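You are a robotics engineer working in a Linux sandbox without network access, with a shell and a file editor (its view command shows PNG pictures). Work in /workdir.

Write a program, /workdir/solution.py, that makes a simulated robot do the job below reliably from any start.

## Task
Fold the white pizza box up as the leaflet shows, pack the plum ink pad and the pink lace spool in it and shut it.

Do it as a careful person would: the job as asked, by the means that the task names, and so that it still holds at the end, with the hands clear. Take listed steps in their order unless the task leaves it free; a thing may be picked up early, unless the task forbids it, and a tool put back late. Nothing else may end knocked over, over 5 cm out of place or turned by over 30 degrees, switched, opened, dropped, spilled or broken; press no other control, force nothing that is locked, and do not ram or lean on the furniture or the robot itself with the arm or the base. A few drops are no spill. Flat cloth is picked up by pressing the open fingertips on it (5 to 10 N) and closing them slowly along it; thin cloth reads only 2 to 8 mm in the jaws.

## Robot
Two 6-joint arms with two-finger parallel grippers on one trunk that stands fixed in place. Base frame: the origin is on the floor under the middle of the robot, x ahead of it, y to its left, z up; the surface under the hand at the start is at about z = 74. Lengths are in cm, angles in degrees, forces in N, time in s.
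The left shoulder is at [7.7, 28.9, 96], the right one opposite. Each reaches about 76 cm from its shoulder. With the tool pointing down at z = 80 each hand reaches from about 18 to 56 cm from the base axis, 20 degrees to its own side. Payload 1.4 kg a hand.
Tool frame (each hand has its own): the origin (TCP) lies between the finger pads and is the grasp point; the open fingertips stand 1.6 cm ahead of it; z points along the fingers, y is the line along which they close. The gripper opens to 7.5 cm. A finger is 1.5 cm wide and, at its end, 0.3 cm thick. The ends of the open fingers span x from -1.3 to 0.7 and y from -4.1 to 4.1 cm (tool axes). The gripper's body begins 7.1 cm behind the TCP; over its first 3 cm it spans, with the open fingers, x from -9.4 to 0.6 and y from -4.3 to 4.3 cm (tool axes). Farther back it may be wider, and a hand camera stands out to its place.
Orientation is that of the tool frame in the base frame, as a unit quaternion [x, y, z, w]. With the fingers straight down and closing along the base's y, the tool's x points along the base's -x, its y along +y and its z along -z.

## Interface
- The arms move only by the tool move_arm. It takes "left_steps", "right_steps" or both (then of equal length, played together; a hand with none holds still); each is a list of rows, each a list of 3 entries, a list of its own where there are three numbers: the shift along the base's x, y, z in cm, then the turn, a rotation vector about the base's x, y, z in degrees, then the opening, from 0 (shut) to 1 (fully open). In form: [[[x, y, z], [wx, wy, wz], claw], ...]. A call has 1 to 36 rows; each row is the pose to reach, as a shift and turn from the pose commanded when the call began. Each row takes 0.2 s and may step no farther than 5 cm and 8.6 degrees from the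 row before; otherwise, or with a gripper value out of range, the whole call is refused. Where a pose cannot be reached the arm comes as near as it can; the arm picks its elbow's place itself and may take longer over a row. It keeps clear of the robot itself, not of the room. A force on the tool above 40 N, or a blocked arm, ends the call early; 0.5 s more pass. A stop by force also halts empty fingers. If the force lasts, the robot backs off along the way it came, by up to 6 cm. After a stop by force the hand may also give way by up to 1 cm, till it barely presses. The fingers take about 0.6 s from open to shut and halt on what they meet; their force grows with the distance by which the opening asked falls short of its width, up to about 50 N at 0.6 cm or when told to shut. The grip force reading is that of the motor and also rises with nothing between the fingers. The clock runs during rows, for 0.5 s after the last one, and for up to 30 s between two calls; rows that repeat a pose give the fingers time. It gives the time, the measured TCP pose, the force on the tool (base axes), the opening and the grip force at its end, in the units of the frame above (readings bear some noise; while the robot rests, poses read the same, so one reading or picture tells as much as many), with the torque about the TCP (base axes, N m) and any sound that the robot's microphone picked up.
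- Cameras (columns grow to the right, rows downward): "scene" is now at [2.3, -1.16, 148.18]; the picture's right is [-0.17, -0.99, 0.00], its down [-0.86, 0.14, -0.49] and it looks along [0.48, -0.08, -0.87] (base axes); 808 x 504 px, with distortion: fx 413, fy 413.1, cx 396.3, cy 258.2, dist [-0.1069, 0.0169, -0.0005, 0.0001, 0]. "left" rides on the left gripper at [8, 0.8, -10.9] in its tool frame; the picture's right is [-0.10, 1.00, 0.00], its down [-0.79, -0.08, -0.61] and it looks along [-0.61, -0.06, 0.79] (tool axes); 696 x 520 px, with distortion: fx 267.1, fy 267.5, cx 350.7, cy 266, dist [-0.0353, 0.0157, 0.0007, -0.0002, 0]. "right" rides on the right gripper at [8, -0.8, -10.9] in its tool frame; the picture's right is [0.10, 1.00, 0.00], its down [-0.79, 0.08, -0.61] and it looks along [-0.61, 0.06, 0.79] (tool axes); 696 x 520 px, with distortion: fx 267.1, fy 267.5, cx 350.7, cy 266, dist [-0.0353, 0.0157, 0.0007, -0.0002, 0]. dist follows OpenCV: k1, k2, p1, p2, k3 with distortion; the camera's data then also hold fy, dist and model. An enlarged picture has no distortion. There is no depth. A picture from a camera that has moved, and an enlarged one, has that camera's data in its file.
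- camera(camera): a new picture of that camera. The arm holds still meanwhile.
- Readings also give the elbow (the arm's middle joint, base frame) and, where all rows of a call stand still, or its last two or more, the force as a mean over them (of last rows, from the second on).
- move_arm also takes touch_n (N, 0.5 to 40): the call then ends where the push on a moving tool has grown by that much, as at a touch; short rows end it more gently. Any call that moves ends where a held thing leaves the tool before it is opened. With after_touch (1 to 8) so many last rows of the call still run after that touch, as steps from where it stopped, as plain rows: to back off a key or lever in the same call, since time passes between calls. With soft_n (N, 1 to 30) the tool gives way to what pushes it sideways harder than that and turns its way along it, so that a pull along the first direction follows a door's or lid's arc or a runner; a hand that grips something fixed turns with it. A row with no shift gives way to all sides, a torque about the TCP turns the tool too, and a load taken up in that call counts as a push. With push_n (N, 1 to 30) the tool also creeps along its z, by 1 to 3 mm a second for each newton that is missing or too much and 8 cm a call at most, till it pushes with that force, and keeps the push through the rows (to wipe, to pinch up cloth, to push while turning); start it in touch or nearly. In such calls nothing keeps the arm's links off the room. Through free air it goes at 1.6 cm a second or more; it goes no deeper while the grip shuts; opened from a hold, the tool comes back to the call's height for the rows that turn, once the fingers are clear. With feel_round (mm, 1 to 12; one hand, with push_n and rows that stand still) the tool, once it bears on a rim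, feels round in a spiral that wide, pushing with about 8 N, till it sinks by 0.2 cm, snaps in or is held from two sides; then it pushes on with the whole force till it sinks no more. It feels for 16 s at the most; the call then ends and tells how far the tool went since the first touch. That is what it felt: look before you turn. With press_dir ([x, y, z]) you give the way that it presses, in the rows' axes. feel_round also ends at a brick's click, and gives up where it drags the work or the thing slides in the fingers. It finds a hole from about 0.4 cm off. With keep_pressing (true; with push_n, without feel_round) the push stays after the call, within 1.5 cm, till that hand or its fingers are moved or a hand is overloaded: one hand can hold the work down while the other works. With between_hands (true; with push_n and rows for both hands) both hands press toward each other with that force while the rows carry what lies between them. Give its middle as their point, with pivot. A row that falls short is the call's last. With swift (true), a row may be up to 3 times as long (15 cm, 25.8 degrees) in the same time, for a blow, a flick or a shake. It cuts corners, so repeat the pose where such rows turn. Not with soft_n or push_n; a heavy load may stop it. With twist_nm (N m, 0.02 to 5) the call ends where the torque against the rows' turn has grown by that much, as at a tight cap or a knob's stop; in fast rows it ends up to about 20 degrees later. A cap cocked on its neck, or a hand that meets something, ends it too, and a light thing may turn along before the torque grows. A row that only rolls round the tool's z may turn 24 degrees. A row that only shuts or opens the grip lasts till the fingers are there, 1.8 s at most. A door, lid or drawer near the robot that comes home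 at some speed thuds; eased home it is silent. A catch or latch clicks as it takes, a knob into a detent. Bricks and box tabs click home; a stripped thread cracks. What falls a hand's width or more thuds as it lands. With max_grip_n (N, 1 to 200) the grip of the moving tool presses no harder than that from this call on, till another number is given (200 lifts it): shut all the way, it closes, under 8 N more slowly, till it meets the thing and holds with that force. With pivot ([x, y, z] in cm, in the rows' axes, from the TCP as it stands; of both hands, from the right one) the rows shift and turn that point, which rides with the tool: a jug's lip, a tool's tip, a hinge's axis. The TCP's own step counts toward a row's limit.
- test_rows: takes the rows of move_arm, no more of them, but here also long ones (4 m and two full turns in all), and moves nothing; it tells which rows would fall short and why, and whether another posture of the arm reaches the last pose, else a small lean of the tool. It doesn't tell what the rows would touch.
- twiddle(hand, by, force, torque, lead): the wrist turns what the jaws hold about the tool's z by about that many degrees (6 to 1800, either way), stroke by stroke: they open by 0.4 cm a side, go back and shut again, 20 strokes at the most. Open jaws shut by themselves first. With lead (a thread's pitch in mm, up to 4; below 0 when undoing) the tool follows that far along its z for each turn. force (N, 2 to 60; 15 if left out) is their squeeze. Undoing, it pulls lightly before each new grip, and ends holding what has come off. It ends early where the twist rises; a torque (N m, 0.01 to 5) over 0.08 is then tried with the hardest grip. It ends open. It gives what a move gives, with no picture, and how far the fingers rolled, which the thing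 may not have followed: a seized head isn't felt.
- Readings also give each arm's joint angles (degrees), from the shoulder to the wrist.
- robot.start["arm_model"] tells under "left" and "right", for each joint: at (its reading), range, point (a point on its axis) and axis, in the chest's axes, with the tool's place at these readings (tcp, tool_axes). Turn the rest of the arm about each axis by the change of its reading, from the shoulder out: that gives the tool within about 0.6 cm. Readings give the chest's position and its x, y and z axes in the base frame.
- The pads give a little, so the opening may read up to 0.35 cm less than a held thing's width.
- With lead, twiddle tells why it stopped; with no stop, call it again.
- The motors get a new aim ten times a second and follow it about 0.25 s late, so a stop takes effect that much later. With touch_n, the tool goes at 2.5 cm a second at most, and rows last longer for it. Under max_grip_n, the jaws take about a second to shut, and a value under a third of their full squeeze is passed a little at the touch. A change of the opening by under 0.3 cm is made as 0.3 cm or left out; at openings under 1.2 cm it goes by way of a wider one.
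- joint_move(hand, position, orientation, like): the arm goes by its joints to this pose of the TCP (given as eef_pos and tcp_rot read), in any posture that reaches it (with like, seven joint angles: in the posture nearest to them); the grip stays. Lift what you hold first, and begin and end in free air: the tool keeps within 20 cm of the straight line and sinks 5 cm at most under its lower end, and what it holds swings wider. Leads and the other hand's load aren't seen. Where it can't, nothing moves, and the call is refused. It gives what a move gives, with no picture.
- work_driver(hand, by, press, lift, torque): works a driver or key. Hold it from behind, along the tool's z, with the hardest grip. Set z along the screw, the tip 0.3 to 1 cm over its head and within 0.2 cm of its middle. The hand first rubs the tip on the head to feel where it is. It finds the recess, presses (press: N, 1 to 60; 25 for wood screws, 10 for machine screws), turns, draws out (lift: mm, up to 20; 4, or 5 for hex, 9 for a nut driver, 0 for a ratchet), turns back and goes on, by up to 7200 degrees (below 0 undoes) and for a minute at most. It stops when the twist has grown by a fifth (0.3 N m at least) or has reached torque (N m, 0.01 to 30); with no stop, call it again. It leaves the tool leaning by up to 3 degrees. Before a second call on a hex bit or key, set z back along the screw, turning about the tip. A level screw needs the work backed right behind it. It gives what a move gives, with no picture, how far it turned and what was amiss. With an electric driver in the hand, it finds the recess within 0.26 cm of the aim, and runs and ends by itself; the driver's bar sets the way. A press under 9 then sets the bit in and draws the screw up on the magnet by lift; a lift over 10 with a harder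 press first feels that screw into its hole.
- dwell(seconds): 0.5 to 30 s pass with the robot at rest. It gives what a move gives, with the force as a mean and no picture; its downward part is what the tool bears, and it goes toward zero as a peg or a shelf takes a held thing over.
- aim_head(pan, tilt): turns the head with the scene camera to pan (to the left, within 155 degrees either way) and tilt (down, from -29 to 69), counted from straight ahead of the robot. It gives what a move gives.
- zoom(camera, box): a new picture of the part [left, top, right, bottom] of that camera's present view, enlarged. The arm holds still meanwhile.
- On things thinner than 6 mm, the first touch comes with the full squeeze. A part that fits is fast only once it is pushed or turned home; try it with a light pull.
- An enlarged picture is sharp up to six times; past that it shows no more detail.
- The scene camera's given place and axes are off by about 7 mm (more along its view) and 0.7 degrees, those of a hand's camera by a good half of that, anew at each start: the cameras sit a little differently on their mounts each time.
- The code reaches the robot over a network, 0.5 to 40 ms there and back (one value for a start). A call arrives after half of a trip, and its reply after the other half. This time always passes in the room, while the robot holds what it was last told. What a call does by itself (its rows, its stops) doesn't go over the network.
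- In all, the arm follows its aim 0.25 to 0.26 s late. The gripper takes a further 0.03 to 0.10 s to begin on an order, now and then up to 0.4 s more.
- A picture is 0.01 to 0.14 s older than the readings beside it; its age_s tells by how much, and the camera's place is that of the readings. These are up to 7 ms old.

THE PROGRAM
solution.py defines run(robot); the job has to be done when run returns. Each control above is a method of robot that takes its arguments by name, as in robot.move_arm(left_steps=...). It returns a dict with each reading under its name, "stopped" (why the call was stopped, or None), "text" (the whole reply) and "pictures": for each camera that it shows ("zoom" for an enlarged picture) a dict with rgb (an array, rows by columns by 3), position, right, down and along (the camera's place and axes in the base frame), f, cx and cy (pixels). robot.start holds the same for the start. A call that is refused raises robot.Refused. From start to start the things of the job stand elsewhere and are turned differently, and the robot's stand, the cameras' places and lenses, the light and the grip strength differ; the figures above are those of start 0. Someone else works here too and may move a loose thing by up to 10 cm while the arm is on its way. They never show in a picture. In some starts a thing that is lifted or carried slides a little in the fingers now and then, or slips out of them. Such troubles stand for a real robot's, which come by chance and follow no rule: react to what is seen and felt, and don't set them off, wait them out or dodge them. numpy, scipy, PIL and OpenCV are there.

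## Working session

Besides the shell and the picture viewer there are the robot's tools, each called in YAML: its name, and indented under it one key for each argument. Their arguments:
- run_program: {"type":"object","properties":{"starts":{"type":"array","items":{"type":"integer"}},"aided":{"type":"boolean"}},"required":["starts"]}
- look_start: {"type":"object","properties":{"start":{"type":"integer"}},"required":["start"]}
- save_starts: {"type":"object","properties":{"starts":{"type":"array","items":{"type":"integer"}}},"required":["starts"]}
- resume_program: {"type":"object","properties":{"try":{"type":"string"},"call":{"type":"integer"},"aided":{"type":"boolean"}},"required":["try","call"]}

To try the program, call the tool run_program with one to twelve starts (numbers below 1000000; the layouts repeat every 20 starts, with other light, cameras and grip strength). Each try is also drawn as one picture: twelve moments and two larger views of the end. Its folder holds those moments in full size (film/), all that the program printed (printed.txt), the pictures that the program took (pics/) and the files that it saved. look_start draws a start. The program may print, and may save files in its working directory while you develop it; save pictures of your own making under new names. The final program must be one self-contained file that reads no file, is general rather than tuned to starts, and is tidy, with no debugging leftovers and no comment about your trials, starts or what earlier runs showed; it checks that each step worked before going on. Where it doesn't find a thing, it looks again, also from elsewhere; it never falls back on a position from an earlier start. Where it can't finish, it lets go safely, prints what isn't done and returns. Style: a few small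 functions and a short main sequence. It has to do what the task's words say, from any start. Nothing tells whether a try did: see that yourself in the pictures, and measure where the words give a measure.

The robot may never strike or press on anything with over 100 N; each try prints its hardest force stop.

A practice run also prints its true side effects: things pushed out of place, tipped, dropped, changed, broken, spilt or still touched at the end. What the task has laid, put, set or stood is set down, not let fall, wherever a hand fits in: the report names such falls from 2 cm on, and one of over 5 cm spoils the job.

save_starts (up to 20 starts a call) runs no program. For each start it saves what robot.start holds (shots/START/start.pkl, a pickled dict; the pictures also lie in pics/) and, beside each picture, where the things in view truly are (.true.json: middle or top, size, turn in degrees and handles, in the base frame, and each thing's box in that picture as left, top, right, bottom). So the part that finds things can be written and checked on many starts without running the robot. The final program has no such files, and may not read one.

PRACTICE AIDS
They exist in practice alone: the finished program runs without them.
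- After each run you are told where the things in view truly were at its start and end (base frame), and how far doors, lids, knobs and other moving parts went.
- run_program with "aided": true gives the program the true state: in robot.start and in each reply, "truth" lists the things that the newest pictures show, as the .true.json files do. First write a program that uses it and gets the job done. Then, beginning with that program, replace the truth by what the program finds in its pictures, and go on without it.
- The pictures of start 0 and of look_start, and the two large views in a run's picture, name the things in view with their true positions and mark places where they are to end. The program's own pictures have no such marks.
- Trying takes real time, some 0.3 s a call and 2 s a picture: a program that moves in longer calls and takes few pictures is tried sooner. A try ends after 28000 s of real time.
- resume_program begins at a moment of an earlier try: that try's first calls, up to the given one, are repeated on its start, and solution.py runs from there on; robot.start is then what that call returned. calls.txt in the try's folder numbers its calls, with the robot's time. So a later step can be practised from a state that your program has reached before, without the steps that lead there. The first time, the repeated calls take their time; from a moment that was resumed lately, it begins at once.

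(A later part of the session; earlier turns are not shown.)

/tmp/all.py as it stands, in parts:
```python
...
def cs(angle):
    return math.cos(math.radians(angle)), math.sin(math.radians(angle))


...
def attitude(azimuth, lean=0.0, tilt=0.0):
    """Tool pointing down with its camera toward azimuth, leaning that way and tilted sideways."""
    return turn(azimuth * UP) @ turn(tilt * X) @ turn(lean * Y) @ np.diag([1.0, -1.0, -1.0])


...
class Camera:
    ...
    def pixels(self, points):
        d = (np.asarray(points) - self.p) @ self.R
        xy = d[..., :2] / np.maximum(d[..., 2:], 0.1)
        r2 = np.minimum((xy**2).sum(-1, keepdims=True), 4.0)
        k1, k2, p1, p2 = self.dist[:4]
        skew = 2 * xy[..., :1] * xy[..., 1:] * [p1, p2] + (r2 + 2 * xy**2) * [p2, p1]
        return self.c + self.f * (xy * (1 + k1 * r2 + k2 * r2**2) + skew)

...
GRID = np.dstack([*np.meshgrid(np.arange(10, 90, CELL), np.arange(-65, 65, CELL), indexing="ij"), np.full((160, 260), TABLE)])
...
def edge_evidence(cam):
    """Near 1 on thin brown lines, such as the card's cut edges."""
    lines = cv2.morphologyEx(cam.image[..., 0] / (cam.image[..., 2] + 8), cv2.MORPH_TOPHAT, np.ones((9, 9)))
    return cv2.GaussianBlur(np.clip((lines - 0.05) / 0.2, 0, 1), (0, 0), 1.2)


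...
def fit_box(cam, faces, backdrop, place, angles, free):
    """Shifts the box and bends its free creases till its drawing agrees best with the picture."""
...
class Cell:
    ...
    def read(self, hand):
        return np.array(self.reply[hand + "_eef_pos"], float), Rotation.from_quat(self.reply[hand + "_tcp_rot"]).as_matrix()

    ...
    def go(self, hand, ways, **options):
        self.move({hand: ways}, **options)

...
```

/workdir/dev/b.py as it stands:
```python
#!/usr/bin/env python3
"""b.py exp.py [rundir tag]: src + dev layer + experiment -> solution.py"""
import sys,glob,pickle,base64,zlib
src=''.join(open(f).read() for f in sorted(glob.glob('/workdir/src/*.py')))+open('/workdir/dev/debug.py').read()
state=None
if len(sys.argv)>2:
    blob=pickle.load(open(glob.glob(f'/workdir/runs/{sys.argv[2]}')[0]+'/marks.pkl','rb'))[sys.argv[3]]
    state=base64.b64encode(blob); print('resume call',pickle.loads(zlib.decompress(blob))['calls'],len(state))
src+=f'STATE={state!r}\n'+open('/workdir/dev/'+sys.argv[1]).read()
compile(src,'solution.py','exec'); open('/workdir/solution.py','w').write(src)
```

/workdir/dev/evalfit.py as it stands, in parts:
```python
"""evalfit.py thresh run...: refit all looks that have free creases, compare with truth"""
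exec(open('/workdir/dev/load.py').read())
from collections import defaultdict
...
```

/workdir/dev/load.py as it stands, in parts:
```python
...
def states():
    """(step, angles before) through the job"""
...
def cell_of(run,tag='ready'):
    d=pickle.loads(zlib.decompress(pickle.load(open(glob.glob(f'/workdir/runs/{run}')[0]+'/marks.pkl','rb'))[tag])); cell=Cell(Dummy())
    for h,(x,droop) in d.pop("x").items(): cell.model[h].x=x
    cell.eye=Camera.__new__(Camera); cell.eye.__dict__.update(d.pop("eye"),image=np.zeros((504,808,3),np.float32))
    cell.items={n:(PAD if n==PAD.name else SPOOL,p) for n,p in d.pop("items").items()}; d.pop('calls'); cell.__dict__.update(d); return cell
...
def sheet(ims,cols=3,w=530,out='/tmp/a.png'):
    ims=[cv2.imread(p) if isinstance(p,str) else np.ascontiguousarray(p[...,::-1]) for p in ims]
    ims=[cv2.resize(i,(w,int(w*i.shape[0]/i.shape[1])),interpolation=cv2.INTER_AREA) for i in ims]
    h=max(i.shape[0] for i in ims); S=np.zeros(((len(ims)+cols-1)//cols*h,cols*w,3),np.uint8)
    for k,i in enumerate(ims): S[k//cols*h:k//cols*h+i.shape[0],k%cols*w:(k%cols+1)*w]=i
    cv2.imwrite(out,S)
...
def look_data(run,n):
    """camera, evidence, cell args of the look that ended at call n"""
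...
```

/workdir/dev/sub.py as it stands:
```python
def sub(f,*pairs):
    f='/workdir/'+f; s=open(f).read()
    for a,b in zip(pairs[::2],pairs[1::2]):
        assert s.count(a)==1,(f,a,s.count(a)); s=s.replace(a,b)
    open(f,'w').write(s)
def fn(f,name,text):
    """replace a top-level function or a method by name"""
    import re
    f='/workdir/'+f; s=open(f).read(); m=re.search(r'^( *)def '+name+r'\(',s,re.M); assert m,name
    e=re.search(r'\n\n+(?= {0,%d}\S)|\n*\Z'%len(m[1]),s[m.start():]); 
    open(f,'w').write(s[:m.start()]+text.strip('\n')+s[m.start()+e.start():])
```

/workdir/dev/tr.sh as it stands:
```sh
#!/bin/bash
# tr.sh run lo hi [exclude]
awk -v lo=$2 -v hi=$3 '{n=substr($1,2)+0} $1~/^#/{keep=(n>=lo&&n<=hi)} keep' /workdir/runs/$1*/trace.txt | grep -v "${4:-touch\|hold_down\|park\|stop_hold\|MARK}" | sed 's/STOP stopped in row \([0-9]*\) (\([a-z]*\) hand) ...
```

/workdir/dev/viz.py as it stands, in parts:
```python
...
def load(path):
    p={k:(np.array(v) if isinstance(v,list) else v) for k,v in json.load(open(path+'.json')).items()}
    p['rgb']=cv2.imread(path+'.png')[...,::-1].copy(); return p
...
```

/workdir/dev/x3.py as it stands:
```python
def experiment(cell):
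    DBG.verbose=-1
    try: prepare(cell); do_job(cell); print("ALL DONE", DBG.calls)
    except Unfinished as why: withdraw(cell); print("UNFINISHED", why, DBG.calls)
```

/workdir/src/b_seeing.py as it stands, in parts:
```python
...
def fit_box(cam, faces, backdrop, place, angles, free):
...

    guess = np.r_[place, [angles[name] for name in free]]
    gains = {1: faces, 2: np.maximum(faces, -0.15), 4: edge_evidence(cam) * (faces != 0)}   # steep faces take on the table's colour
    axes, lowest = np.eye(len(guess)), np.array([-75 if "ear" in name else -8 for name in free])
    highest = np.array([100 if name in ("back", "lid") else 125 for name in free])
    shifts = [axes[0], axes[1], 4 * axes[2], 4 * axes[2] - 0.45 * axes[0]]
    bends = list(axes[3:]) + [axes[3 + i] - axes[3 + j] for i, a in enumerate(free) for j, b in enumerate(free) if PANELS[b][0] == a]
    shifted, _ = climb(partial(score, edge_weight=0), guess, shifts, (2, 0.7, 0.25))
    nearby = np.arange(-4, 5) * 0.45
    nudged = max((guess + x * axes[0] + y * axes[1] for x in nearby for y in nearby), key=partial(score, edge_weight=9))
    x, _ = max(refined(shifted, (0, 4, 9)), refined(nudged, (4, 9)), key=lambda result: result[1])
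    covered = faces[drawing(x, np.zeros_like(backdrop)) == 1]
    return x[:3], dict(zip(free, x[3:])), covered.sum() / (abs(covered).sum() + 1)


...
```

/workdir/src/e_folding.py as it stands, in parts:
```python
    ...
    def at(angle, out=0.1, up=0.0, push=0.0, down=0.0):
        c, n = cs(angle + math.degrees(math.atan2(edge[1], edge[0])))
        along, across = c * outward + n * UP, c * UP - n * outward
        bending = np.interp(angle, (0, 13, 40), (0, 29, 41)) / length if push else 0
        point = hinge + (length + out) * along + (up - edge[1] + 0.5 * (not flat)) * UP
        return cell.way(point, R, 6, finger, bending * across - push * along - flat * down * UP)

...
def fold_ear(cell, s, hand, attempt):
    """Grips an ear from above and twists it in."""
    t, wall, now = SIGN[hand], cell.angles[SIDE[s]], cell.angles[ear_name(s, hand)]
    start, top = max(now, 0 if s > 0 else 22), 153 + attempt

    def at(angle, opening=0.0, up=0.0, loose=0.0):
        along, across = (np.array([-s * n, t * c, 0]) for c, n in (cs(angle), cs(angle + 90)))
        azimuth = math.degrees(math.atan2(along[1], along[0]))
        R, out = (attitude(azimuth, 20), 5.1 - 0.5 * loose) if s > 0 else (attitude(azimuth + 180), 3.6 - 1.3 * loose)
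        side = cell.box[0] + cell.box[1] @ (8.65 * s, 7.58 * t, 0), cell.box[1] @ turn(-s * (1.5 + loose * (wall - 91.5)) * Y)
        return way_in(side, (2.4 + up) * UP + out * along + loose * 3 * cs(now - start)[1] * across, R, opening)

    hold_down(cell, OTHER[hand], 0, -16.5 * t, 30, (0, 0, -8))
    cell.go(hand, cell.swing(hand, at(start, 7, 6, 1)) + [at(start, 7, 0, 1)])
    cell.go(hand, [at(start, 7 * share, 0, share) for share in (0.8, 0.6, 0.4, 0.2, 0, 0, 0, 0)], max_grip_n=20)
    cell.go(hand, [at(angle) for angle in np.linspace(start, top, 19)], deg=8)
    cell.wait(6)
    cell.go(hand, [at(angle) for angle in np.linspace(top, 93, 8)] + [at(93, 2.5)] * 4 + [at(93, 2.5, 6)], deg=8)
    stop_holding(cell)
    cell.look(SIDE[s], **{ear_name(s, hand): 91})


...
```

View /tmp/a.png

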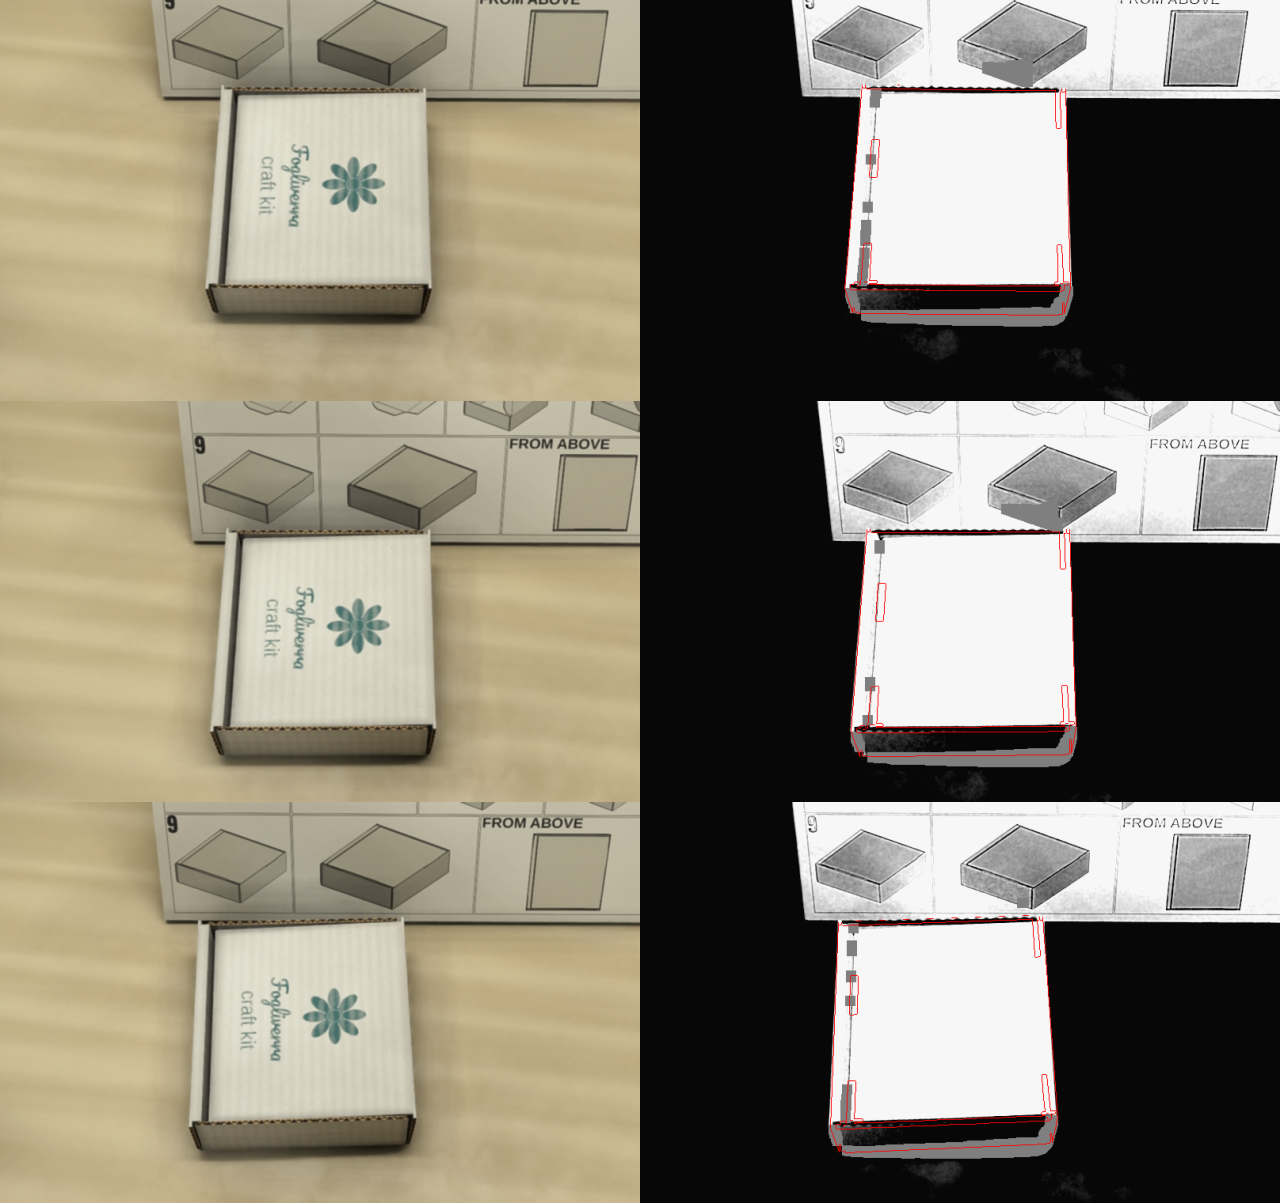

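```bash
cd /workdir && cat >> dev/load.py <<'E'
def true_box(r):
    t=r.get('truth') or []; t=t['things'] if isinstance(t,dict) else t
    b=[x for x in t if x['name']=='white pizza box'][0]
    return np.array([*b['centre'][:2],(b['yaw']+360)%360-180])
def backdrop_of(cam,obst):
    rows, columns = np.array([(20, 90), (20, 170), (80, 90), (80, 170)]).T
    lift = cv2.getPerspectiveTransform(np.float32([columns, rows]).T.copy(), np.float32(cam.pixels(GRID[rows, columns])))
    return cv2.warpPerspective(cv2.morphologyEx(obst,cv2.MORPH_CLOSE,np.ones((1,31))), lift, cam.image.shape[1::-1])
E
cat > /tmp/t1.py <<'E'
exec(open('/workdir/dev/load.py').read())
run='089_start30'; cell=cell_of(run,'pack the pink lace spool')
rng=np.random.default_rng(0); ims=[]
for n in (551,585,610):
    cam,ev,args,out,r=look_data(run,n)
    tp=true_box(r)+[-.6,1.9,-.5]; bd=backdrop_of(cam,cell.obstacles)
    A={**cell.angles,'back':88,'lid':92,'flap':88}
    for k in range(5):
        d=rng.uniform(-3,3,3)*[1,1,1.5]
        p,b,f=fit_box(cam,ev,bd,tp+d,A,['back','lid'])
        print(n,d.round(1),(p-tp).round(1),{k:round(v) for k,v in b.items()},round(f,2))
    ims+=[np.dstack([bd*255,(127+120*ev).astype(np.uint8),(255*edge_evidence(cam)).astype(np.uint8)])]
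sheet(ims,cols=2,w=640)
E
python3 /tmp/t1.py
```

```text
551 [ 0.8 -1.4 -4.1] [-0.1  0.   0.6] {'back': 87, 'lid': 91} 0.99
551 [-2.9  1.9  3.7] [-0.1 -0.1  0.6] {'back': 88, 'lid': 91} 0.99
551 [0.6 1.4 0.4] [-0.1  0.   0.6] {'back': 87, 'lid': 93} 0.99
551 [ 2.6  1.9 -4.5] [-0.1  0.1  0.5] {'back': 87, 'lid': 91} 0.99
551 [ 2.1 -2.8  2.1] [-0.1  0.   0.7] {'back': 87, 'lid': 91} 0.99
585 [-1.9  2.2  0.4] [-0.1 -0.  -0.1] {'back': 88, 'lid': 91} 0.98
585 [-1.2 -0.5 -4.2] [-0.1  0.1 -0.2] {'back': 88, 'lid': 91} 0.98
585 [-2.3  1.   1.3] [-0.1  0.1 -0.5] {'back': 87, 'lid': 91} 0.98
585 [ 0.7 -0.7  4.5] [-0.1  0.  -0.5] {'back': 88, 'lid': 91} 0.98
585 [2.9 1.1 1.4] [ 2.2  0.3 -0.3] {'back': 87, 'lid': 87} 0.95
610 [ 1.1 -0.7 -3.3] [-0.1  0.2 -0.6] {'back': 86, 'lid': 95} 0.99
610 [ 1.3  0.2 -1.7] [-0.   0.2 -0. ] {'back': 86, 'lid': 95} 0.99
610 [-0.1  2.3  3.9] [-0.   0.1 -0.6] {'back': 86, 'lid': 95} 1.0
610 [-0.9  0.4 -1.6] [ 0.   0.1 -0.6] {'back': 87, 'lid': 95} 0.99
610 [ 0.6 -1.  -1. ] [ 0.   0.1 -0.5] {'back': 86, 'lid': 96} 1.0
```

View /tmp/a.png

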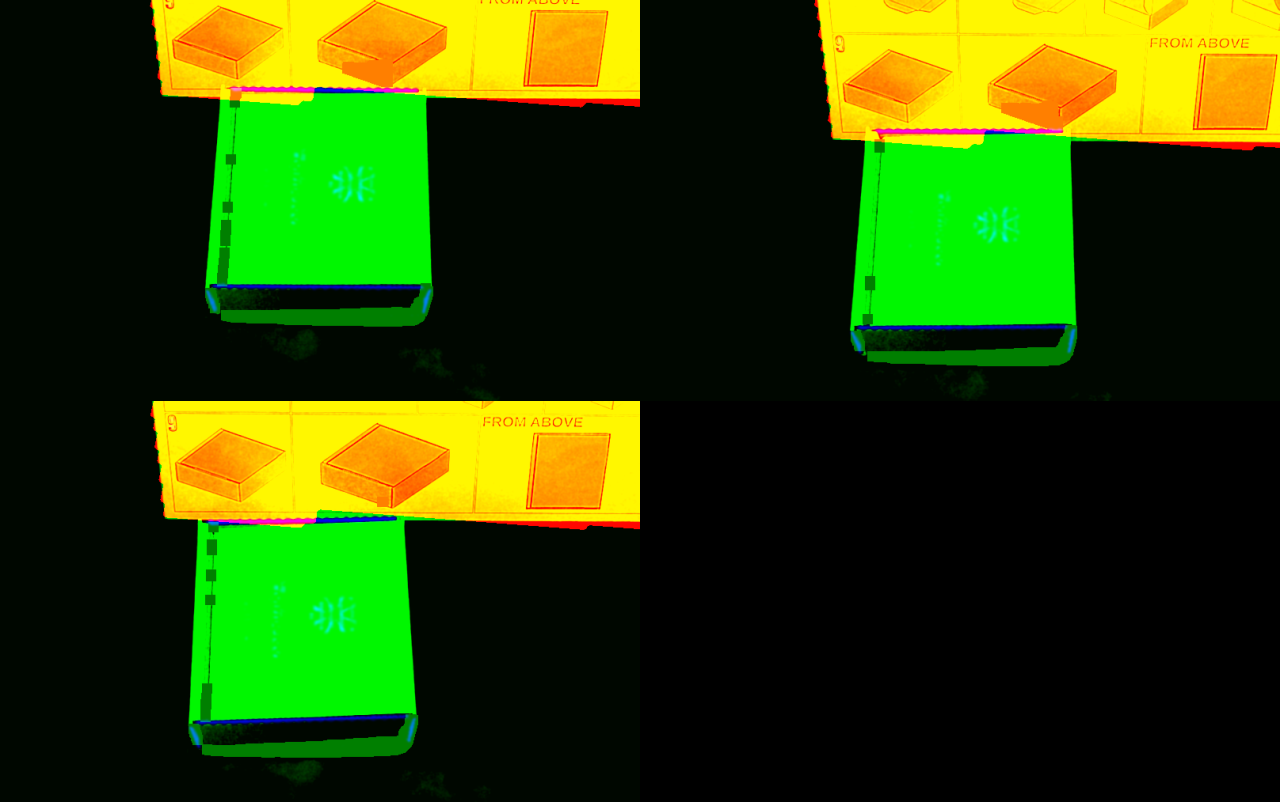

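```bash
cd /workdir && cat > /tmp/e.py <<'E'
exec(open('/workdir/dev/sub.py').read())
sub('src/b_seeing.py','nearby = np.arange(-4, 5) * 0.45','nearby = np.arange(-6, 7) * 0.45')
sub('src/e_folding.py','''    start, top = max(now, 0 if s > 0 else 22), 153 + attempt
''','''    start, top = max(now, 0 if s > 0 else 22), 153 + attempt
    reach, aside = cs(now - start)    # an ear that stands out backward is drawn in by the closing fingers
''','''(attitude(azimuth + 180), 3.6 - 1.3 * loose)''','''(attitude(azimuth + 180), 3.6 - loose * max(4.6 - 5 * reach, 1.3))''',
'loose * 3 * cs(now - start)[1] * across','loose * 3 * aside * across')
E
python3 /tmp/e.py && grep -n "fold_ear" runs/089_start30/trace.txt | sed -n 28,60p | cut -c1-150; python3 dev/b.py x3.py
```

```text
288:#306 park<stop_holding<fold_ear [35. 8.5 3. 0. ]
295:#311 hold_down<fold_ear L[-0. 16.54 10.68]|2 w0.0 [35. 8.5 3. 0. ] F[-0. 0.1 -0.3]
297:#313 hold_down<fold_ear L[0.08 16.58 1.9 ]|6 w0.0 [35. 8.5 3. 0. ] F[-0. -0.4 -2.1]
298:#314 hold_down<fold_ear L[0.04 16.71 1.82]|12 w0.0 [35. 8.5 3. 0. ] F[ 0. -0.5 -10.2]
299:#315 fold_ear R[-9.87 -11.56 4.11]|3 w7.1 [35. 8.5 3. 0. ]
300:#316 fold_ear R[-6.95 -11.56 3.81]|1 w2.7 [35. 8.5 3. 0. ]
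301:#317 fold_ear R[-6.58 -3.91 3.65]|4 w0.0 [35. 8.5 3. 0. ]
302:#319 fold_ear R[-4.34 -7.42 9.63]|3 w2.5 [35. 8.5 3. 0. ]
303:#320 park<stop_holding<fold_ear [35. 8.5 3. 0. ]
308:#325 hold_down<fold_ear L[0.03 16.63 10.54]|1 w0.0 [35. 8.5 3. 0. ] F[-0.3 1. 3.8]
310:#327 hold_down<fold_ear L[0.16 16.69 1.92]|4 w0.0 [35. 8.5 3. 0. ] F[ 0. -1.2 -4. ]
311:#328 hold_down<fold_ear L[0.1 16.77 1.81]|11 w0.0 [35. 8.5 3. 0. ] F[-0.1 -0.6 -9.8]
312:#329 fold_ear R[-10. -11.31 4.09]|2 w7.1 [35. 8.5 3. 0. ]
313:#330 fold_ear R[-7.05 -11.56 3.88]|1 w3.8 [35. 8.5 3. 0. ]
314:#331 fold_ear R[-6.72 -3.94 3.73]|7 w0.0 [35. 8.5 3. 0. ]
315:#333 fold_ear R[-4.17 -7.23 9.42]|2 w2.5 [35. 8.5 3. 0. ]
316:#334 park<stop_holding<fold_ear [35. 8.5 3. 0. ]
321:#339 hold_down<fold_ear L[0.14 16.83 10.67]|2 w0.0 [35. 8.5 3. 0. ] F[ 0.1 -1.1 -2.5]
323:#341 hold_down<fold_ear L[0.04 16.8 1.88]|8 w0.0 [35. 8.5 3. 0. ] F[ 0.2 -1.3 -3.8]
324:#342 hold_down<fold_ear L[-0.02 16.86 1.79]|15 w0.0 [35. 8.5 3. 0. ] F[ -0. -0.8 -10.4]
325:#343 fold_ear R[-9.93 -11.25 4.09]|2 w7.0 [35. 8.5 3. 0. ]
326:#344 fold_ear R[-7.05 -11.51 3.86]|2 w3.1 [35. 8.5 3. 0. ] nbe=-36
327:#345 fold_ear R[-6.78 -3.78 3.82]|2 w0.0 [35. 8.5 3. 0. ]
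328:#347 fold_ear R[-4.17 -7.63 9.54]|1 w2.5 [35. 8.5 3. 0. ]
329:#348 park<stop_holding<fold_ear [35. 8.5 3. 0. ]
334:#353 hold_down<fold_ear L[-0.09 16.75 10.55]|2 w0.0 [35. 8.5 3. 0. ] F[-0.2 0.6 2.4]
336:#355 hold_down<fold_ear L[-0. 16.66 1.87]|9 w0.0 [35. 8.5 3. 0. ] F[-0. -0.4 -1.6]
337:#356 hold_down<fold_ear L[-0.04 16.71 1.79]|16 w0.0 [35. 8.5 3. 0. ] F[-0. -0.1 -9. ]
338:#357 fold_ear R[-9.82 -11.21 3.97]|2 w7.0 [35. 8.5 3. 0. ]
339:#358 fold_ear R[-7.15 -11.78 3.87]|3 w2.7 [35. 8.5 3. 0. ] nbe=5
340:#359 fold_ear R[-6.71 -3.72 3.97]|8 w0.2 [35. 8.5 3. 0. ] nbe=155
341:#361 fold_ear R[-4.34 -7.3 9.62]|2 w2.5 [35. 8.5 3. 0. ] nbe=91
342:#362 park<stop_holding<fold_ear [35. 8.5 3. 0. ]
```

```bash
cd /workdir && cat > /tmp/e.py <<'E'
exec(open('/workdir/dev/sub.py').read())
sub('src/e_folding.py','''    cell.go(hand, [at(start, 7 * share, 0, share) for share in (0.8, 0.6, 0.4, 0.2, 0, 0, 0, 0)], max_grip_n=20)
''','''    cell.go(hand, [at(start, 2 + 5 * share, 0, share) for share in (0.9, 0.75, 0.6, 0.4, 0.2, 0, 0)], max_grip_n=200)
    cell.go(hand, [at(start)] * 2, max_grip_n=20)
''')
E
python3 /tmp/e.py && python3 dev/b.py x3.py && python3 -c "
exec(open('/workdir/dev/load.py').read())
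print(len(states()))"
```

```text
17
```

run_program:
  starts: [26,21,25,27]
  aided: true

```text
start 26: the program ran to its end; ended at 1245 s after 500 calls; force stops 0; side effects: none; picture: runs/090_start26/film.png
truly, at the start (base frame, cm): white pizza box middle [51.2, 12.3, 74.1], turned -169.0 degrees; plum ink pad middle [57.1, 42.5, 74.8], turned -116.0 degrees; white pizza box inside top [51.2, 12.2, 74.3], turned -169.0 degrees; pink lace spool middle [50.6, -30.6, 74.9], turned -113.0 degrees; white pizza box right front ear middle [38.3, 20.5, 74.1], turned to -0.0 degrees (shut 90.0, open 0.0); white pizza box right side middle [40.3, 10.2, 74.1], turned to 0.0 degrees (shut 90.0, open 0.0); white pizza box wall top middle [48.6, 25.2, 74.1], turned to -0.0 degrees (shut 90.0, open 0.0); white pizza box front wall middle [49.1, 22.5, 74.1], turned to -0.0 degrees (shut 90.0, open 0.0); white pizza box inner wall middle [48.1, 27.8, 74.1], turned to 0.0 degrees (shut 90.0, open 0.0); white pizza box right back ear middle [42.3, 0.1, 74.1], turned to 0.0 degrees (shut 90.0, open 0.0); white pizza box left front ear middle [59.9, 24.8, 74.1], turned to -0.0 degrees (shut 90.0, open 0.0); white pizza box back wall middle [53.2, 2.2, 74.1], turned to -0.0 degrees (shut 90.0, open 0.0); white pizza box left side middle [62.0, 14.5, 74.1], turned to 0.0 degrees (shut 90.0, open 0.0); white pizza box right lid wing middle [45.3, -9.7, 74.1], turned to 0.0 degrees (shut 90.0, open 0.0); white pizza box left back ear middle [64.0, 4.4, 74.1], turned to 0.0 degrees (shut 90.0, open 0.0); white pizza box lid middle [55.1, -7.4, 74.1], turned to 0.0 degrees (shut 90.0, open 0.0)
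truly, at the end (base frame, cm): white pizza box middle [40.9, 6.2, 74.1], turned -176.0 degrees; plum ink pad middle [43.3, 8.7, 75.1], turned 95.0 degrees; white pizza box wall top middle [40.4, 13.8, 79.0], turned to 87.7 degrees (shut 90.0, open 0.0); white pizza box front wall middle [40.4, 14.1, 76.6], turned to 89.4 degrees (shut 90.0, open 0.0); white pizza box inner wall middle [40.4, 13.4, 76.6], turned to 91.7 degrees (shut 90.0, open 0.0); white pizza box lid flap middle [40.4, 13.0, 76.3], turned to 84.3 degrees (shut 90.0, open 0.0); white pizza box right side middle [32.4, 5.6, 76.6], turned to 91.5 degrees (shut 90.0, open 0.0); white pizza box right lid wing middle [32.8, 5.1, 76.8], turned to 89.7 degrees (shut 90.0, open 0.0); white pizza box lid middle [41.0, 5.5, 78.6], turned to 95.0 degrees (shut 90.0, open 0.0); white pizza box left side middle [49.5, 6.8, 76.6], turned to 91.5 degrees (shut 90.0, open 0.0); white pizza box left lid wing middle [49.2, 6.3, 76.8], turned to 89.0 degrees (shut 90.0, open 0.0)
truly, parts that move: white pizza box right front ear turns from 90 (shut) to 0 (open) degrees: -0 at the start, -66.3 to 152.5 on the way, 89.6 at the end; white pizza box right side turns from 90 (shut) to 0 (open) degrees: 0 at the start, 0 to 157 on the way, 91.5 at the end; white pizza box wall top turns from 90 (shut) to 0 (open) degrees: -0 at the start, -0.2 to 98.4 on the way, 87.7 at the end; white pizza box front wall turns from 90 (shut) to 0 (open) degrees: -0 at the start, -0.5 to 91.4 on the way, 89.4 at the end; white pizza box inner wall turns from 90 (shut) to 0 (open) degrees: 0 at the start, 0 to 110.2 on the way, 91.7 at the end; white pizza box right back ear turns from 90 (shut) to 0 (open) degrees: 0 at the start, -66.3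 to 151.7 on the way, 90 at the end; white pizza box left front ear turns from 90 (shut) to 0 (open) degrees: -0 at the start, -73.7 to 152.4 on the way, 89.6 at the end; white pizza box back wall turns from 90 (shut) to 0 (open) degrees: -0 at the start, -1.3 to 90.6 on the way, 87.5 at the end
ALL DONE 500

start 21: the program ran to its end; ended at 304 s after 151 calls; force stops 0; side effects: none; picture: runs/090_start21/film.png
truly, at the start (base frame, cm): white pizza box middle [31.8, -0.9, 74.1], turned -158.0 degrees; plum ink pad middle [32.3, 28.0, 74.8], turned -97.0 degrees; white pizza box inside top [31.9, -1.1, 74.3], turned -158.0 degrees; pink lace spool middle [35.2, -39.3, 74.9], turned -55.0 degrees; white pizza box wall top middle [27.0, 11.2, 74.1], turned to -0.0 degrees (shut 90.0, open 0.0); white pizza box front wall middle [28.0, 8.6, 74.1], turned to -0.0 degrees (shut 90.0, open 0.0); white pizza box inner wall middle [25.9, 13.7, 74.1], turned to 0.0 degrees (shut 90.0, open 0.0); white pizza box left front ear middle [38.2, 12.9, 74.1], turned to -0.0 degrees (shut 90.0, open 0.0); white pizza box right lid wing middle [30.1, -23.7, 74.1], turned to 0.0 degrees (shut 90.0, open 0.0); white pizza box lid middle [39.3, -19.6, 74.1], turned to 0.0 degrees (shut 90.0, open 0.0); white pizza box right back ear middle [25.4, -14.6, 74.1], turned to 0.0 degrees (shut 90.0, open 0.0); white pizza box left side middle [42.1, 3.2, 74.1], turned to 0.0 degrees (shut 90.0, open 0.0); white pizza box lid flap middle [42.8, -28.3, 74.1], turned to 0.0 degrees (shut 90.0, open 0.0); white pizza box back wall middle [35.7, -10.5, 74.1], turned to -0.0 degrees (shut 90.0, open 0.0); white pizza box right front ear middle [17.6, 4.7, 74.1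], turned to -0.0 degrees (shut 90.0, open 0.0); white pizza box left lid wing middle [48.7, -16.2, 74.1], turned to 0.0 degrees (shut 90.0, open 0.0)
truly, at the end (base frame, cm): white pizza box middle [33.1, -0.7, 74.2], turned -158.0 degrees; plum ink pad middle [26.4, 36.2, 74.8], turned -90.0 degrees; white pizza box inside top [33.2, -0.9, 74.3], turned -158.0 degrees; pink lace spool middle [35.2, -39.3, 74.9], turned -55.0 degrees; white pizza box right lid wing middle [31.5, -23.5, 74.2], turned to 1.3 degrees (shut 90.0, open 0.0); white pizza box lid flap middle [44.2, -28.0, 74.1], turned to -0.0 degrees (shut 90.0, open 0.0); pink t-shirt middle [51.5, 45.7, 76.2], its own corners (two of the hem, then the upper outer ends) [[53.8, 40.6, 74.3], [50.9, 46.1, 74.2], [57.7, 48.9, 74.1], [40.0, 41.3, 74.1]], the middle of its top edge [48.0, 50.2, 74.2], 22% lying open; white pizza box lid middle [40.7, -19.4, 74.1], turned to 0.0 degrees (shut 90.0, open 0.0); white pizza box inner wall middle [27.2, 13.8, 74.2], turned to -0.0 degrees (shut 90.0, open 0.0); white pizza box right back ear middle [26.8, -14.4, 74.6], turned to 1.0 degrees (shut 90.0, open 0.0); white pizza box wall top middle [28.2, 11.4, 74.2], turned to -0.0 degrees (shut 90.0, open 0.0); white pizza box left front ear middle [39.4, 13.1, 74.2], turned to 0.0 degrees (shut 90.0, open 0.0); white pizza box front wall middle [29.2, 8.8, 74.2], turned to 0.0 degrees (shut 90.0, open 0.0); white pizza box back wall middle [37.0, -10.3, 74.2], turned to -0.0 degrees (shut 90.0, open 0.0); white pizza box left lid wing middle [50.1, -15.9, 74.2], turned to 0.0 degrees (shut 90.0, open 0.0); white pizza box right front ear middle [18.9, 4.8, 74.5], turned to 0.0 degrees (shut 90.0, open 0.0)
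truly, parts that move: white pizza box wall top turns from 90 (shut) to 0 (open) degrees: -0 at the start, -0 to -0 on the way, -0 at the end; white pizza box front wall turns from 90 (shut) to 0 (open) degrees: -0 at the start, -0 to 1.7 on the way, 0 at the end; white pizza box inner wall turns from 90 (shut) to 0 (open) degrees: 0 at the start, 0 to 0 on the way, -0 at the end; white pizza box left front ear turns from 90 (shut) to 0 (open) degrees: -0 at the start, -0 to -0 on the way, 0 at the end; white pizza box right lid wing turns from 90 (shut) to 0 (open) degrees: 0 at the start, 0 to 4.5 on the way, 1.3 at the end; white pizza box lid turns from 90 (shut) to 0 (open) degrees: 0 at the start, 0 to 5.5 on the way, 0 at the end; white pizza box right back ear turns from 90 (shut) to 0 (open) degrees: 0 at the start, 0 to 1 on the way, 1 at the end; white pizza box left side turns from 90 (shut) to 0 (open) degrees: 0 at the start, 0 to 8.3 on the way, -0 at the end
UNFINISHED crease the far side 151

start 25: the program ran to its end; ended at 1171 s after 469 calls; force stops 1, the hardest at 40 N; side effects: none; picture: runs/090_start25/film.png
truly, at the start (base frame, cm): white pizza box middle [45.8, 4.9, 74.1], turned -164.0 degrees; plum ink pad middle [49.7, 37.6, 74.8], turned -108.0 degrees; white pizza box inside top [45.8, 4.7, 74.3], turned -164.0 degrees; pink lace spool middle [46.2, -35.1, 74.9], turned -99.0 degrees; white pizza box right back ear middle [37.9, -8.0, 74.1], turned to 0.0 degrees (shut 90.0, open 0.0); white pizza box right side middle [35.1, 1.9, 74.1], turned to 0.0 degrees (shut 90.0, open 0.0); white pizza box right lid wing middle [41.6, -17.5, 74.1], turned to 0.0 degrees (shut 90.0, open 0.0); white pizza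 box back wall middle [48.6, -5.1, 74.1], turned to -0.0 degrees (shut 90.0, open 0.0); white pizza box right front ear middle [32.3, 12.0, 74.1], turned to -0.0 degrees (shut 90.0, open 0.0); white pizza box lid middle [51.2, -14.5, 74.1], turned to 0.0 degrees (shut 90.0, open 0.0); white pizza box front wall middle [43.0, 14.8, 74.1], turned to -0.0 degrees (shut 90.0, open 0.0); white pizza box lid flap middle [53.7, -23.5, 74.1], turned to 0.0 degrees (shut 90.0, open 0.0); white pizza box wall top middle [42.3, 17.5, 74.1], turned to -0.0 degrees (shut 90.0, open 0.0); white pizza box left back ear middle [59.2, -2.0, 74.1], turned to 0.0 degrees (shut 90.0, open 0.0); white pizza box left side middle [56.5, 7.9, 74.1], turned to 0.0 degrees (shut 90.0, open 0.0); white pizza box left lid wing middle [60.9, -12.1, 74.1], turned to 0.0 degrees (shut 90.0, open 0.0)
truly, at the end (base frame, cm): white pizza box middle [43.4, 5.6, 74.1], turned -178.0 degrees; plum ink pad middle [46.1, 7.9, 75.1], turned 93.0 degrees; white pizza box wall top middle [43.2, 13.2, 79.0], turned to 89.4 degrees (shut 90.0, open 0.0); white pizza box front wall middle [43.2, 13.5, 76.6], turned to 89.4 degrees (shut 90.0, open 0.0); white pizza box inner wall middle [43.2, 12.8, 76.6], turned to 90.0 degrees (shut 90.0, open 0.0); white pizza box lid flap middle [43.2, 12.4, 76.3], turned to 84.3 degrees (shut 90.0, open 0.0); white pizza box right side middle [34.9, 5.3, 76.6], turned to 91.3 degrees (shut 90.0, open 0.0); white pizza box right lid wing middle [35.2, 4.8, 76.8], turned to 89.3 degrees (shut 90.0, open 0.0); white pizza box lid middle [43.5, 4.9, 78.6], turned to 95.0 degrees (shut 90.0, open 0.0); pink t-shirt middle [66.5, 55.7, 76.2], its own corners (two of the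 hem, then the upper outer ends) [[68.8, 50.7, 74.3], [65.9, 56.1, 74.2], [72.7, 59.0, 74.1], [55.0, 51.3, 74.1]], the middle of its top edge [63.0, 60.3, 74.2], 22% lying open; white pizza box left side middle [52.0, 5.9, 76.6], turned to 91.3 degrees (shut 90.0, open 0.0); white pizza box left lid wing middle [51.7, 5.4, 76.8], turned to 88.3 degrees (shut 90.0, open 0.0)
truly, parts that move: white pizza box right back ear turns from 90 (shut) to 0 (open) degrees: 0 at the start, -70.1 to 151.8 on the way, 90 at the end; white pizza box right side turns from 90 (shut) to 0 (open) degrees: 0 at the start, 0 to 158.2 on the way, 91.3 at the end; white pizza box right lid wing turns from 90 (shut) to 0 (open) degrees: 0 at the start, 0 to 151.9 on the way, 89.3 at the end; white pizza box back wall turns from 90 (shut) to 0 (open) degrees: -0 at the start, -2.1 to 90.6 on the way, 87.5 at the end; white pizza box right front ear turns from 90 (shut) to 0 (open) degrees: -0 at the start, -70.1 to 152.4 on the way, 89.6 at the end; white pizza box lid turns from 90 (shut) to 0 (open) degrees: 0 at the start, -0.4 to 95 on the way, 95 at the end; white pizza box front wall turns from 90 (shut) to 0 (open) degrees: -0 at the start, -1 to 91.4 on the way, 89.4 at the end; white pizza box lid flap turns from 90 (shut) to 0 (open) degrees: 0 at the start, -6.5 to 109.9 on the way, 84.3 at the end
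ALL DONE 469

start 27: the program ran to its end; ended at 1135 s after 437 calls; force stops 0; side effects: none; picture: runs/090_start27/film.png
truly, at the start (base frame, cm): white pizza box middle [38.0, 9.7, 74.1], turned -169.0 degrees; plum ink pad middle [40.6, 36.3, 74.8], turned -80.0 degrees; white pizza box inside top [38.0, 9.6, 74.3], turned -169.0 degrees; pink lace spool middle [37.5, -29.3, 74.9], turned -93.0 degrees; white pizza box front wall middle [36.0, 19.9, 74.1], turned to -0.0 degrees (shut 90.0, open 0.0); white pizza box wall top middle [35.5, 22.6, 74.1], turned to -0.0 degrees (shut 90.0, open 0.0); white pizza box inner wall middle [35.0, 25.2, 74.1], turned to 0.0 degrees (shut 90.0, open 0.0); white pizza box right front ear middle [25.2, 17.9, 74.1], turned to -0.0 degrees (shut 90.0, open 0.0); white pizza box right back ear middle [29.1, -2.4, 74.1], turned to 0.0 degrees (shut 90.0, open 0.0); white pizza box left front ear middle [46.9, 22.2, 74.1], turned to -0.0 degrees (shut 90.0, open 0.0); white pizza box right side middle [27.2, 7.6, 74.1], turned to 0.0 degrees (shut 90.0, open 0.0); white pizza box right lid wing middle [32.1, -12.2, 74.1], turned to 0.0 degrees (shut 90.0, open 0.0); white pizza box left side middle [48.9, 11.9, 74.1], turned to 0.0 degrees (shut 90.0, open 0.0); white pizza box back wall middle [40.0, -0.4, 74.1], turned to -0.0 degrees (shut 90.0, open 0.0); white pizza box lid middle [41.9, -10.0, 74.1], turned to 0.0 degrees (shut 90.0, open 0.0); white pizza box left back ear middle [50.8, 1.8, 74.1], turned to 0.0 degrees (shut 90.0, open 0.0)
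truly, at the end (base frame, cm): white pizza box middle [40.2, 7.4, 74.1], turned 178.0 degrees; plum ink pad middle [42.8, 9.3, 75.1], turned -93.0 degrees; white pizza box inside top [40.2, 7.2, 74.3], turned 178.0 degrees; white pizza box wall top middle [40.5, 15.0, 79.0], turned to 89.1 degrees (shut 90.0, open 0.0); white pizza box front wall middle [40.5, 15.3, 76.6], turned to 89.4 degrees (shut 90.0, open 0.0); white pizza box inner wall middle [40.5, 14.6, 76.6], turned to 90.2 degrees (shut 90.0, open 0.0); white pizza box lid flap middle [40.5, 14.1, 76.3], turned to 84.5 degrees (shut 90.0, open 0.0); pink t-shirt middle [56.5, 55.7, 76.2], its own corners (two of the hem, then the upper outer ends) [[58.8, 50.7, 74.3], [55.9, 56.1, 74.2], [62.7, 59.0, 74.1], [45.0, 51.3, 74.1]], the middle of its top edge [53.0, 60.3, 74.2], 22% lying open; white pizza box right side middle [31.7, 7.7, 76.6], turned to 91.4 degrees (shut 90.0, open 0.0); white pizza box right lid wing middle [32.0, 7.2, 76.8], turned to 88.7 degrees (shut 90.0, open 0.0); white pizza box lid middle [40.2, 6.7, 78.6], turned to 95.0 degrees (shut 90.0, open 0.0); white pizza box left side middle [48.8, 7.0, 76.6], turned to 91.5 degrees (shut 90.0, open 0.0); white pizza box left lid wing middle [48.5, 6.6, 76.8], turned to 88.7 degrees (shut 90.0, open 0.0)
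truly, parts that move: white pizza box front wall turns from 90 (shut) to 0 (open) degrees: -0 at the start, -1.3 to 91.7 on the way, 89.4 at the end; white pizza box wall top turns from 90 (shut) to 0 (open) degrees: -0 at the start, -0.1 to 98.5 on the way, 89.1 at the end; white pizza box inner wall turns from 90 (shut) to 0 (open) degrees: 0 at the start, 0 to 110.4 on the way, 90.2 at the end; white pizza box right front ear turns from 90 (shut) to 0 (open) degrees: -0 at the start, -63.9 to 152.9 on the way, 89.6 at the end; white pizza box right back ear turns from 90 (shut) to 0 (open) degrees: 0 at the start, -63.8 to 151.7 on the way, 90.1 at the end; white pizza box left front ear turns from 90 (shut) to 0 (open) degrees: -0 at the start, -72.2 to 152.4 on the way, 89.6 at the end; white pizza box right side turns from 90 (shut) to 0 (open) degrees: 0 at the start, 0 to 156.2 on the way, 91.4 at the end; white pizza box right lid wing turns from 90 (shut) to 0 (open) degrees: 0 at the start, 0 to 150.6 on the way, 88.7 at the end
ALL DONE 437
```

```bash
cd /workdir; mkdir -p bak && cp -r src bak/src_090; dev/tr.sh 090_start21 80 151 "touch\|park\|stop_hold\|MARK"
```

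```text
#82 hold_down<crease_side R[-10.13 -4.49 10.55]|4 w0.0 [31.8 -0.9 22 0 ] F[ 1.2 1.7 -3.1]
#83 look [33.3 -0 22 ] [1.5 0.8 0 ] fit 1.00
#84 hold_down<crease_side R[-9.94 -4.28 1.95]|13 w0.0 [31.8 -0.9 22 0 ] F[ 3.3 5 -12.6]
#85 hold_down<crease_side R[-10.01 -4.46 1.78]|24 w0.0 [31.8 -0.9 22 0 ] F[ 5 2.9 -22.3]
#86 hold_down<crease_side R[-9.99 -4.46 1.87]|12 w0.0 [31.8 -0.9 22 0 ] F[ 1.2 -2.9 -8 ]
#87 hold_down<crease_side R[-10.01 -4.48 1.75]|28 w0.0 [31.8 -0.9 22 0 ] F[ 3.5 0.6 -16.4]
#88 lift_edge<crease_side L[11.43 -3.36 3.16]|2 w6.0 [31.8 -0.9 22 0 ] F[-0.2 -5.3 -8.3]
#92 lift_edge<crease_side L[11.34 -3.38 1.76]|10 w6.0 [31.8 -0.9 22 0 ] F[-0.7 -0.7 -5.1]
#93 lift_edge<crease_side L[9.98 -3.4 1.79]|7 w6.0 [31.8 -0.8 22 0 ] F[-10 -0.7 -5.9]
#94 lift_edge<crease_side [29.9 -1.6 22 40 ] far=8 near=40 front=2 back=13 lid=6 nw=4 F[-8.4 0.8 -3.3]
#96 lift_edge<crease_side [31.9 -0.8 22 2 ] far=0 near=2 front=0 back=0 lid=-0 nw=1 F[-0.3 2.2 4.1]
#101 look [33.3 0.2 22.5] [1.4 0.9 0.5] fit 1.00 far=0 near=7
== crease the near side #81-101 at [33 0 22.] near=7
#102 hold_down<crease_side L[9.87 -3.54 10.6 ]|1 w0.0 [31.9 -0.7 22 0 ] F[-0.1 -0.6 -0.6]
#103 look [33.3 0.2 22.5] [1.4 0.8 0.5] fit 1.00
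#104 hold_down<crease_side L[9.96 -3.6 1.87]|8 w0.0 [31.9 -0.7 22 0 ] F[-0.3 -1.2 -2.1]
#105 hold_down<crease_side L[9.63 -3.29 1.5 ]|18 w0.0 [31.9 -0.8 22 0 ] F[ -2.9 0.4 -14.7]
#106 lift_edge<crease_side R[-11.43 -4.56 5.95]|2 w6.0 [31.9 -0.8 22 0 ]
#106 lift_edge<crease_side STOP ["right hand out of reach, approached as far as the arm can: row 20 (row 20: the arm would meet the robot's body; shor
Stopped: out of reach
#107 back_off<withdraw R[-11.98 -8.81 11 ]|2 w7.5 [31.9 -0.8 22 0 ]
#110 back_off<withdraw [32.2 -0.8 22 0 ]
#113 look [33.6 0.2 22.5] [1.4 1 0.5] fit 1.00 far=1
#114 hold_down<crease_side L[10.23 -3.52 10.59]|3 w0.1 [32.2 -0.8 22 0 ] F[-0.6 -1.5 -1.5]
#115 look [33.6 0.2 22.5] [1.4 1 0.5] fit 1.00
#116 hold_down<crease_side L[10.14 -3.51 1.9 ]|5 w0.0 [32.2 -0.8 22 0 ] F[-0.7 -2.6 -4 ]
#117 hold_down<crease_side L[9.74 -3.24 1.48]|18 w0.0 [32.2 -0.8 22 0 ] F[ -3.2 -0 -15 ]
#118 lift_edge<crease_side R[-11.55 -4.36 5.74]|2 w6.0 [32.2 -0.8 22 0 ]
#118 lift_edge<crease_side STOP ["right hand out of reach, approached as far as the arm can: row 20 (row 20: the arm would meet the robot's body; shor
Stopped: out of reach
#119 back_off<withdraw R[-11.58 -4.25 4.49]|2 w6.0 [32.2 -0.8 22 0 ]
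#119 back_off<withdraw STOP ["right hand out of reach, approached as far as the arm can: row 1 (row 1: the arm would meet the robot's body; short by 0
Stopped: out of reach
#122 back_off<withdraw [32.5 -0.8 22 0 ]
#125 look [34 0.2 22.3] [1.5 1 0.3] fit 1.00 far=1
#126 hold_down<crease_side L[9.98 -3.42 10.68]|2 w0.0 [32.5 -0.8 22 0 ] F[-0.4 -2.2 -3 ]
#127 look [34 0.2 22.3] [1.5 1 0.3] fit 1.00
#128 hold_down<crease_side L[10.09 -3.47 1.9 ]|7 w0.0 [32.5 -0.8 22 0 ] F[-0.6 -2.7 -4.2]
#129 hold_down<crease_side L[9.68 -3.21 1.52]|18 w0.0 [32.5 -0.8 22 0 ] F[ -3.2 -0.7 -15.9]
#130 lift_edge<crease_side R[-11.31 -4.65 4.46]|3 w6.0 [32.5 -0.8 22 0 ]
#130 lift_edge<crease_side STOP ["right hand out of reach, approached as far as the arm can: row 21 (row 21: the arm would meet the robot's body; shor
Stopped: out of reach
#131 back_off<withdraw [32.5 -0.8 22 0 ]
#134 back_off<withdraw [32.8 -0.7 22 0 ]
#137 look [34.3 0.2 22.3] [1.5 0.9 0.3] fit 1.00 far=-0
#138 hold_down<crease_side L[9.94 -3.57 10.6 ]|6 w0.0 [32.8 -0.7 22 0 ] F[-0.2 -0.4 -0.4]
#139 look [34.2 0.2 22.5] [1.4 0.9 0.5] fit 0.99
#140 hold_down<crease_side L[9.98 -3.57 1.95]|2 w0.0 [32.8 -0.7 22 0 ] F[-0.5 -2.4 -3.9]
#141 hold_down<crease_side L[9.68 -3.28 1.54]|16 w0.0 [32.8 -0.7 22 0 ] F[ -3.2 -0.5 -15.8]
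#142 lift_edge<crease_side R[-11.66 -4.57 4.66]|2 w6.0 [32.8 -0.7 22 0 ]
#142 lift_edge<crease_side STOP ["right hand out of reach, approached as far as the arm can: row 21 (row 21: the arm would meet the robot's body; shor
Stopped: out of reach
#143 back_off<withdraw [32.8 -0.7 22 0 ]
#146 back_off<withdraw [33.1 -0.7 22 0 ]
#149 look [34.5 0.2 22.3] [1.4 0.9 0.3] fit 1.00 far=0
== crease the far side #101-149 at [35 0 22.] far=0
calls 151 real 361s
```

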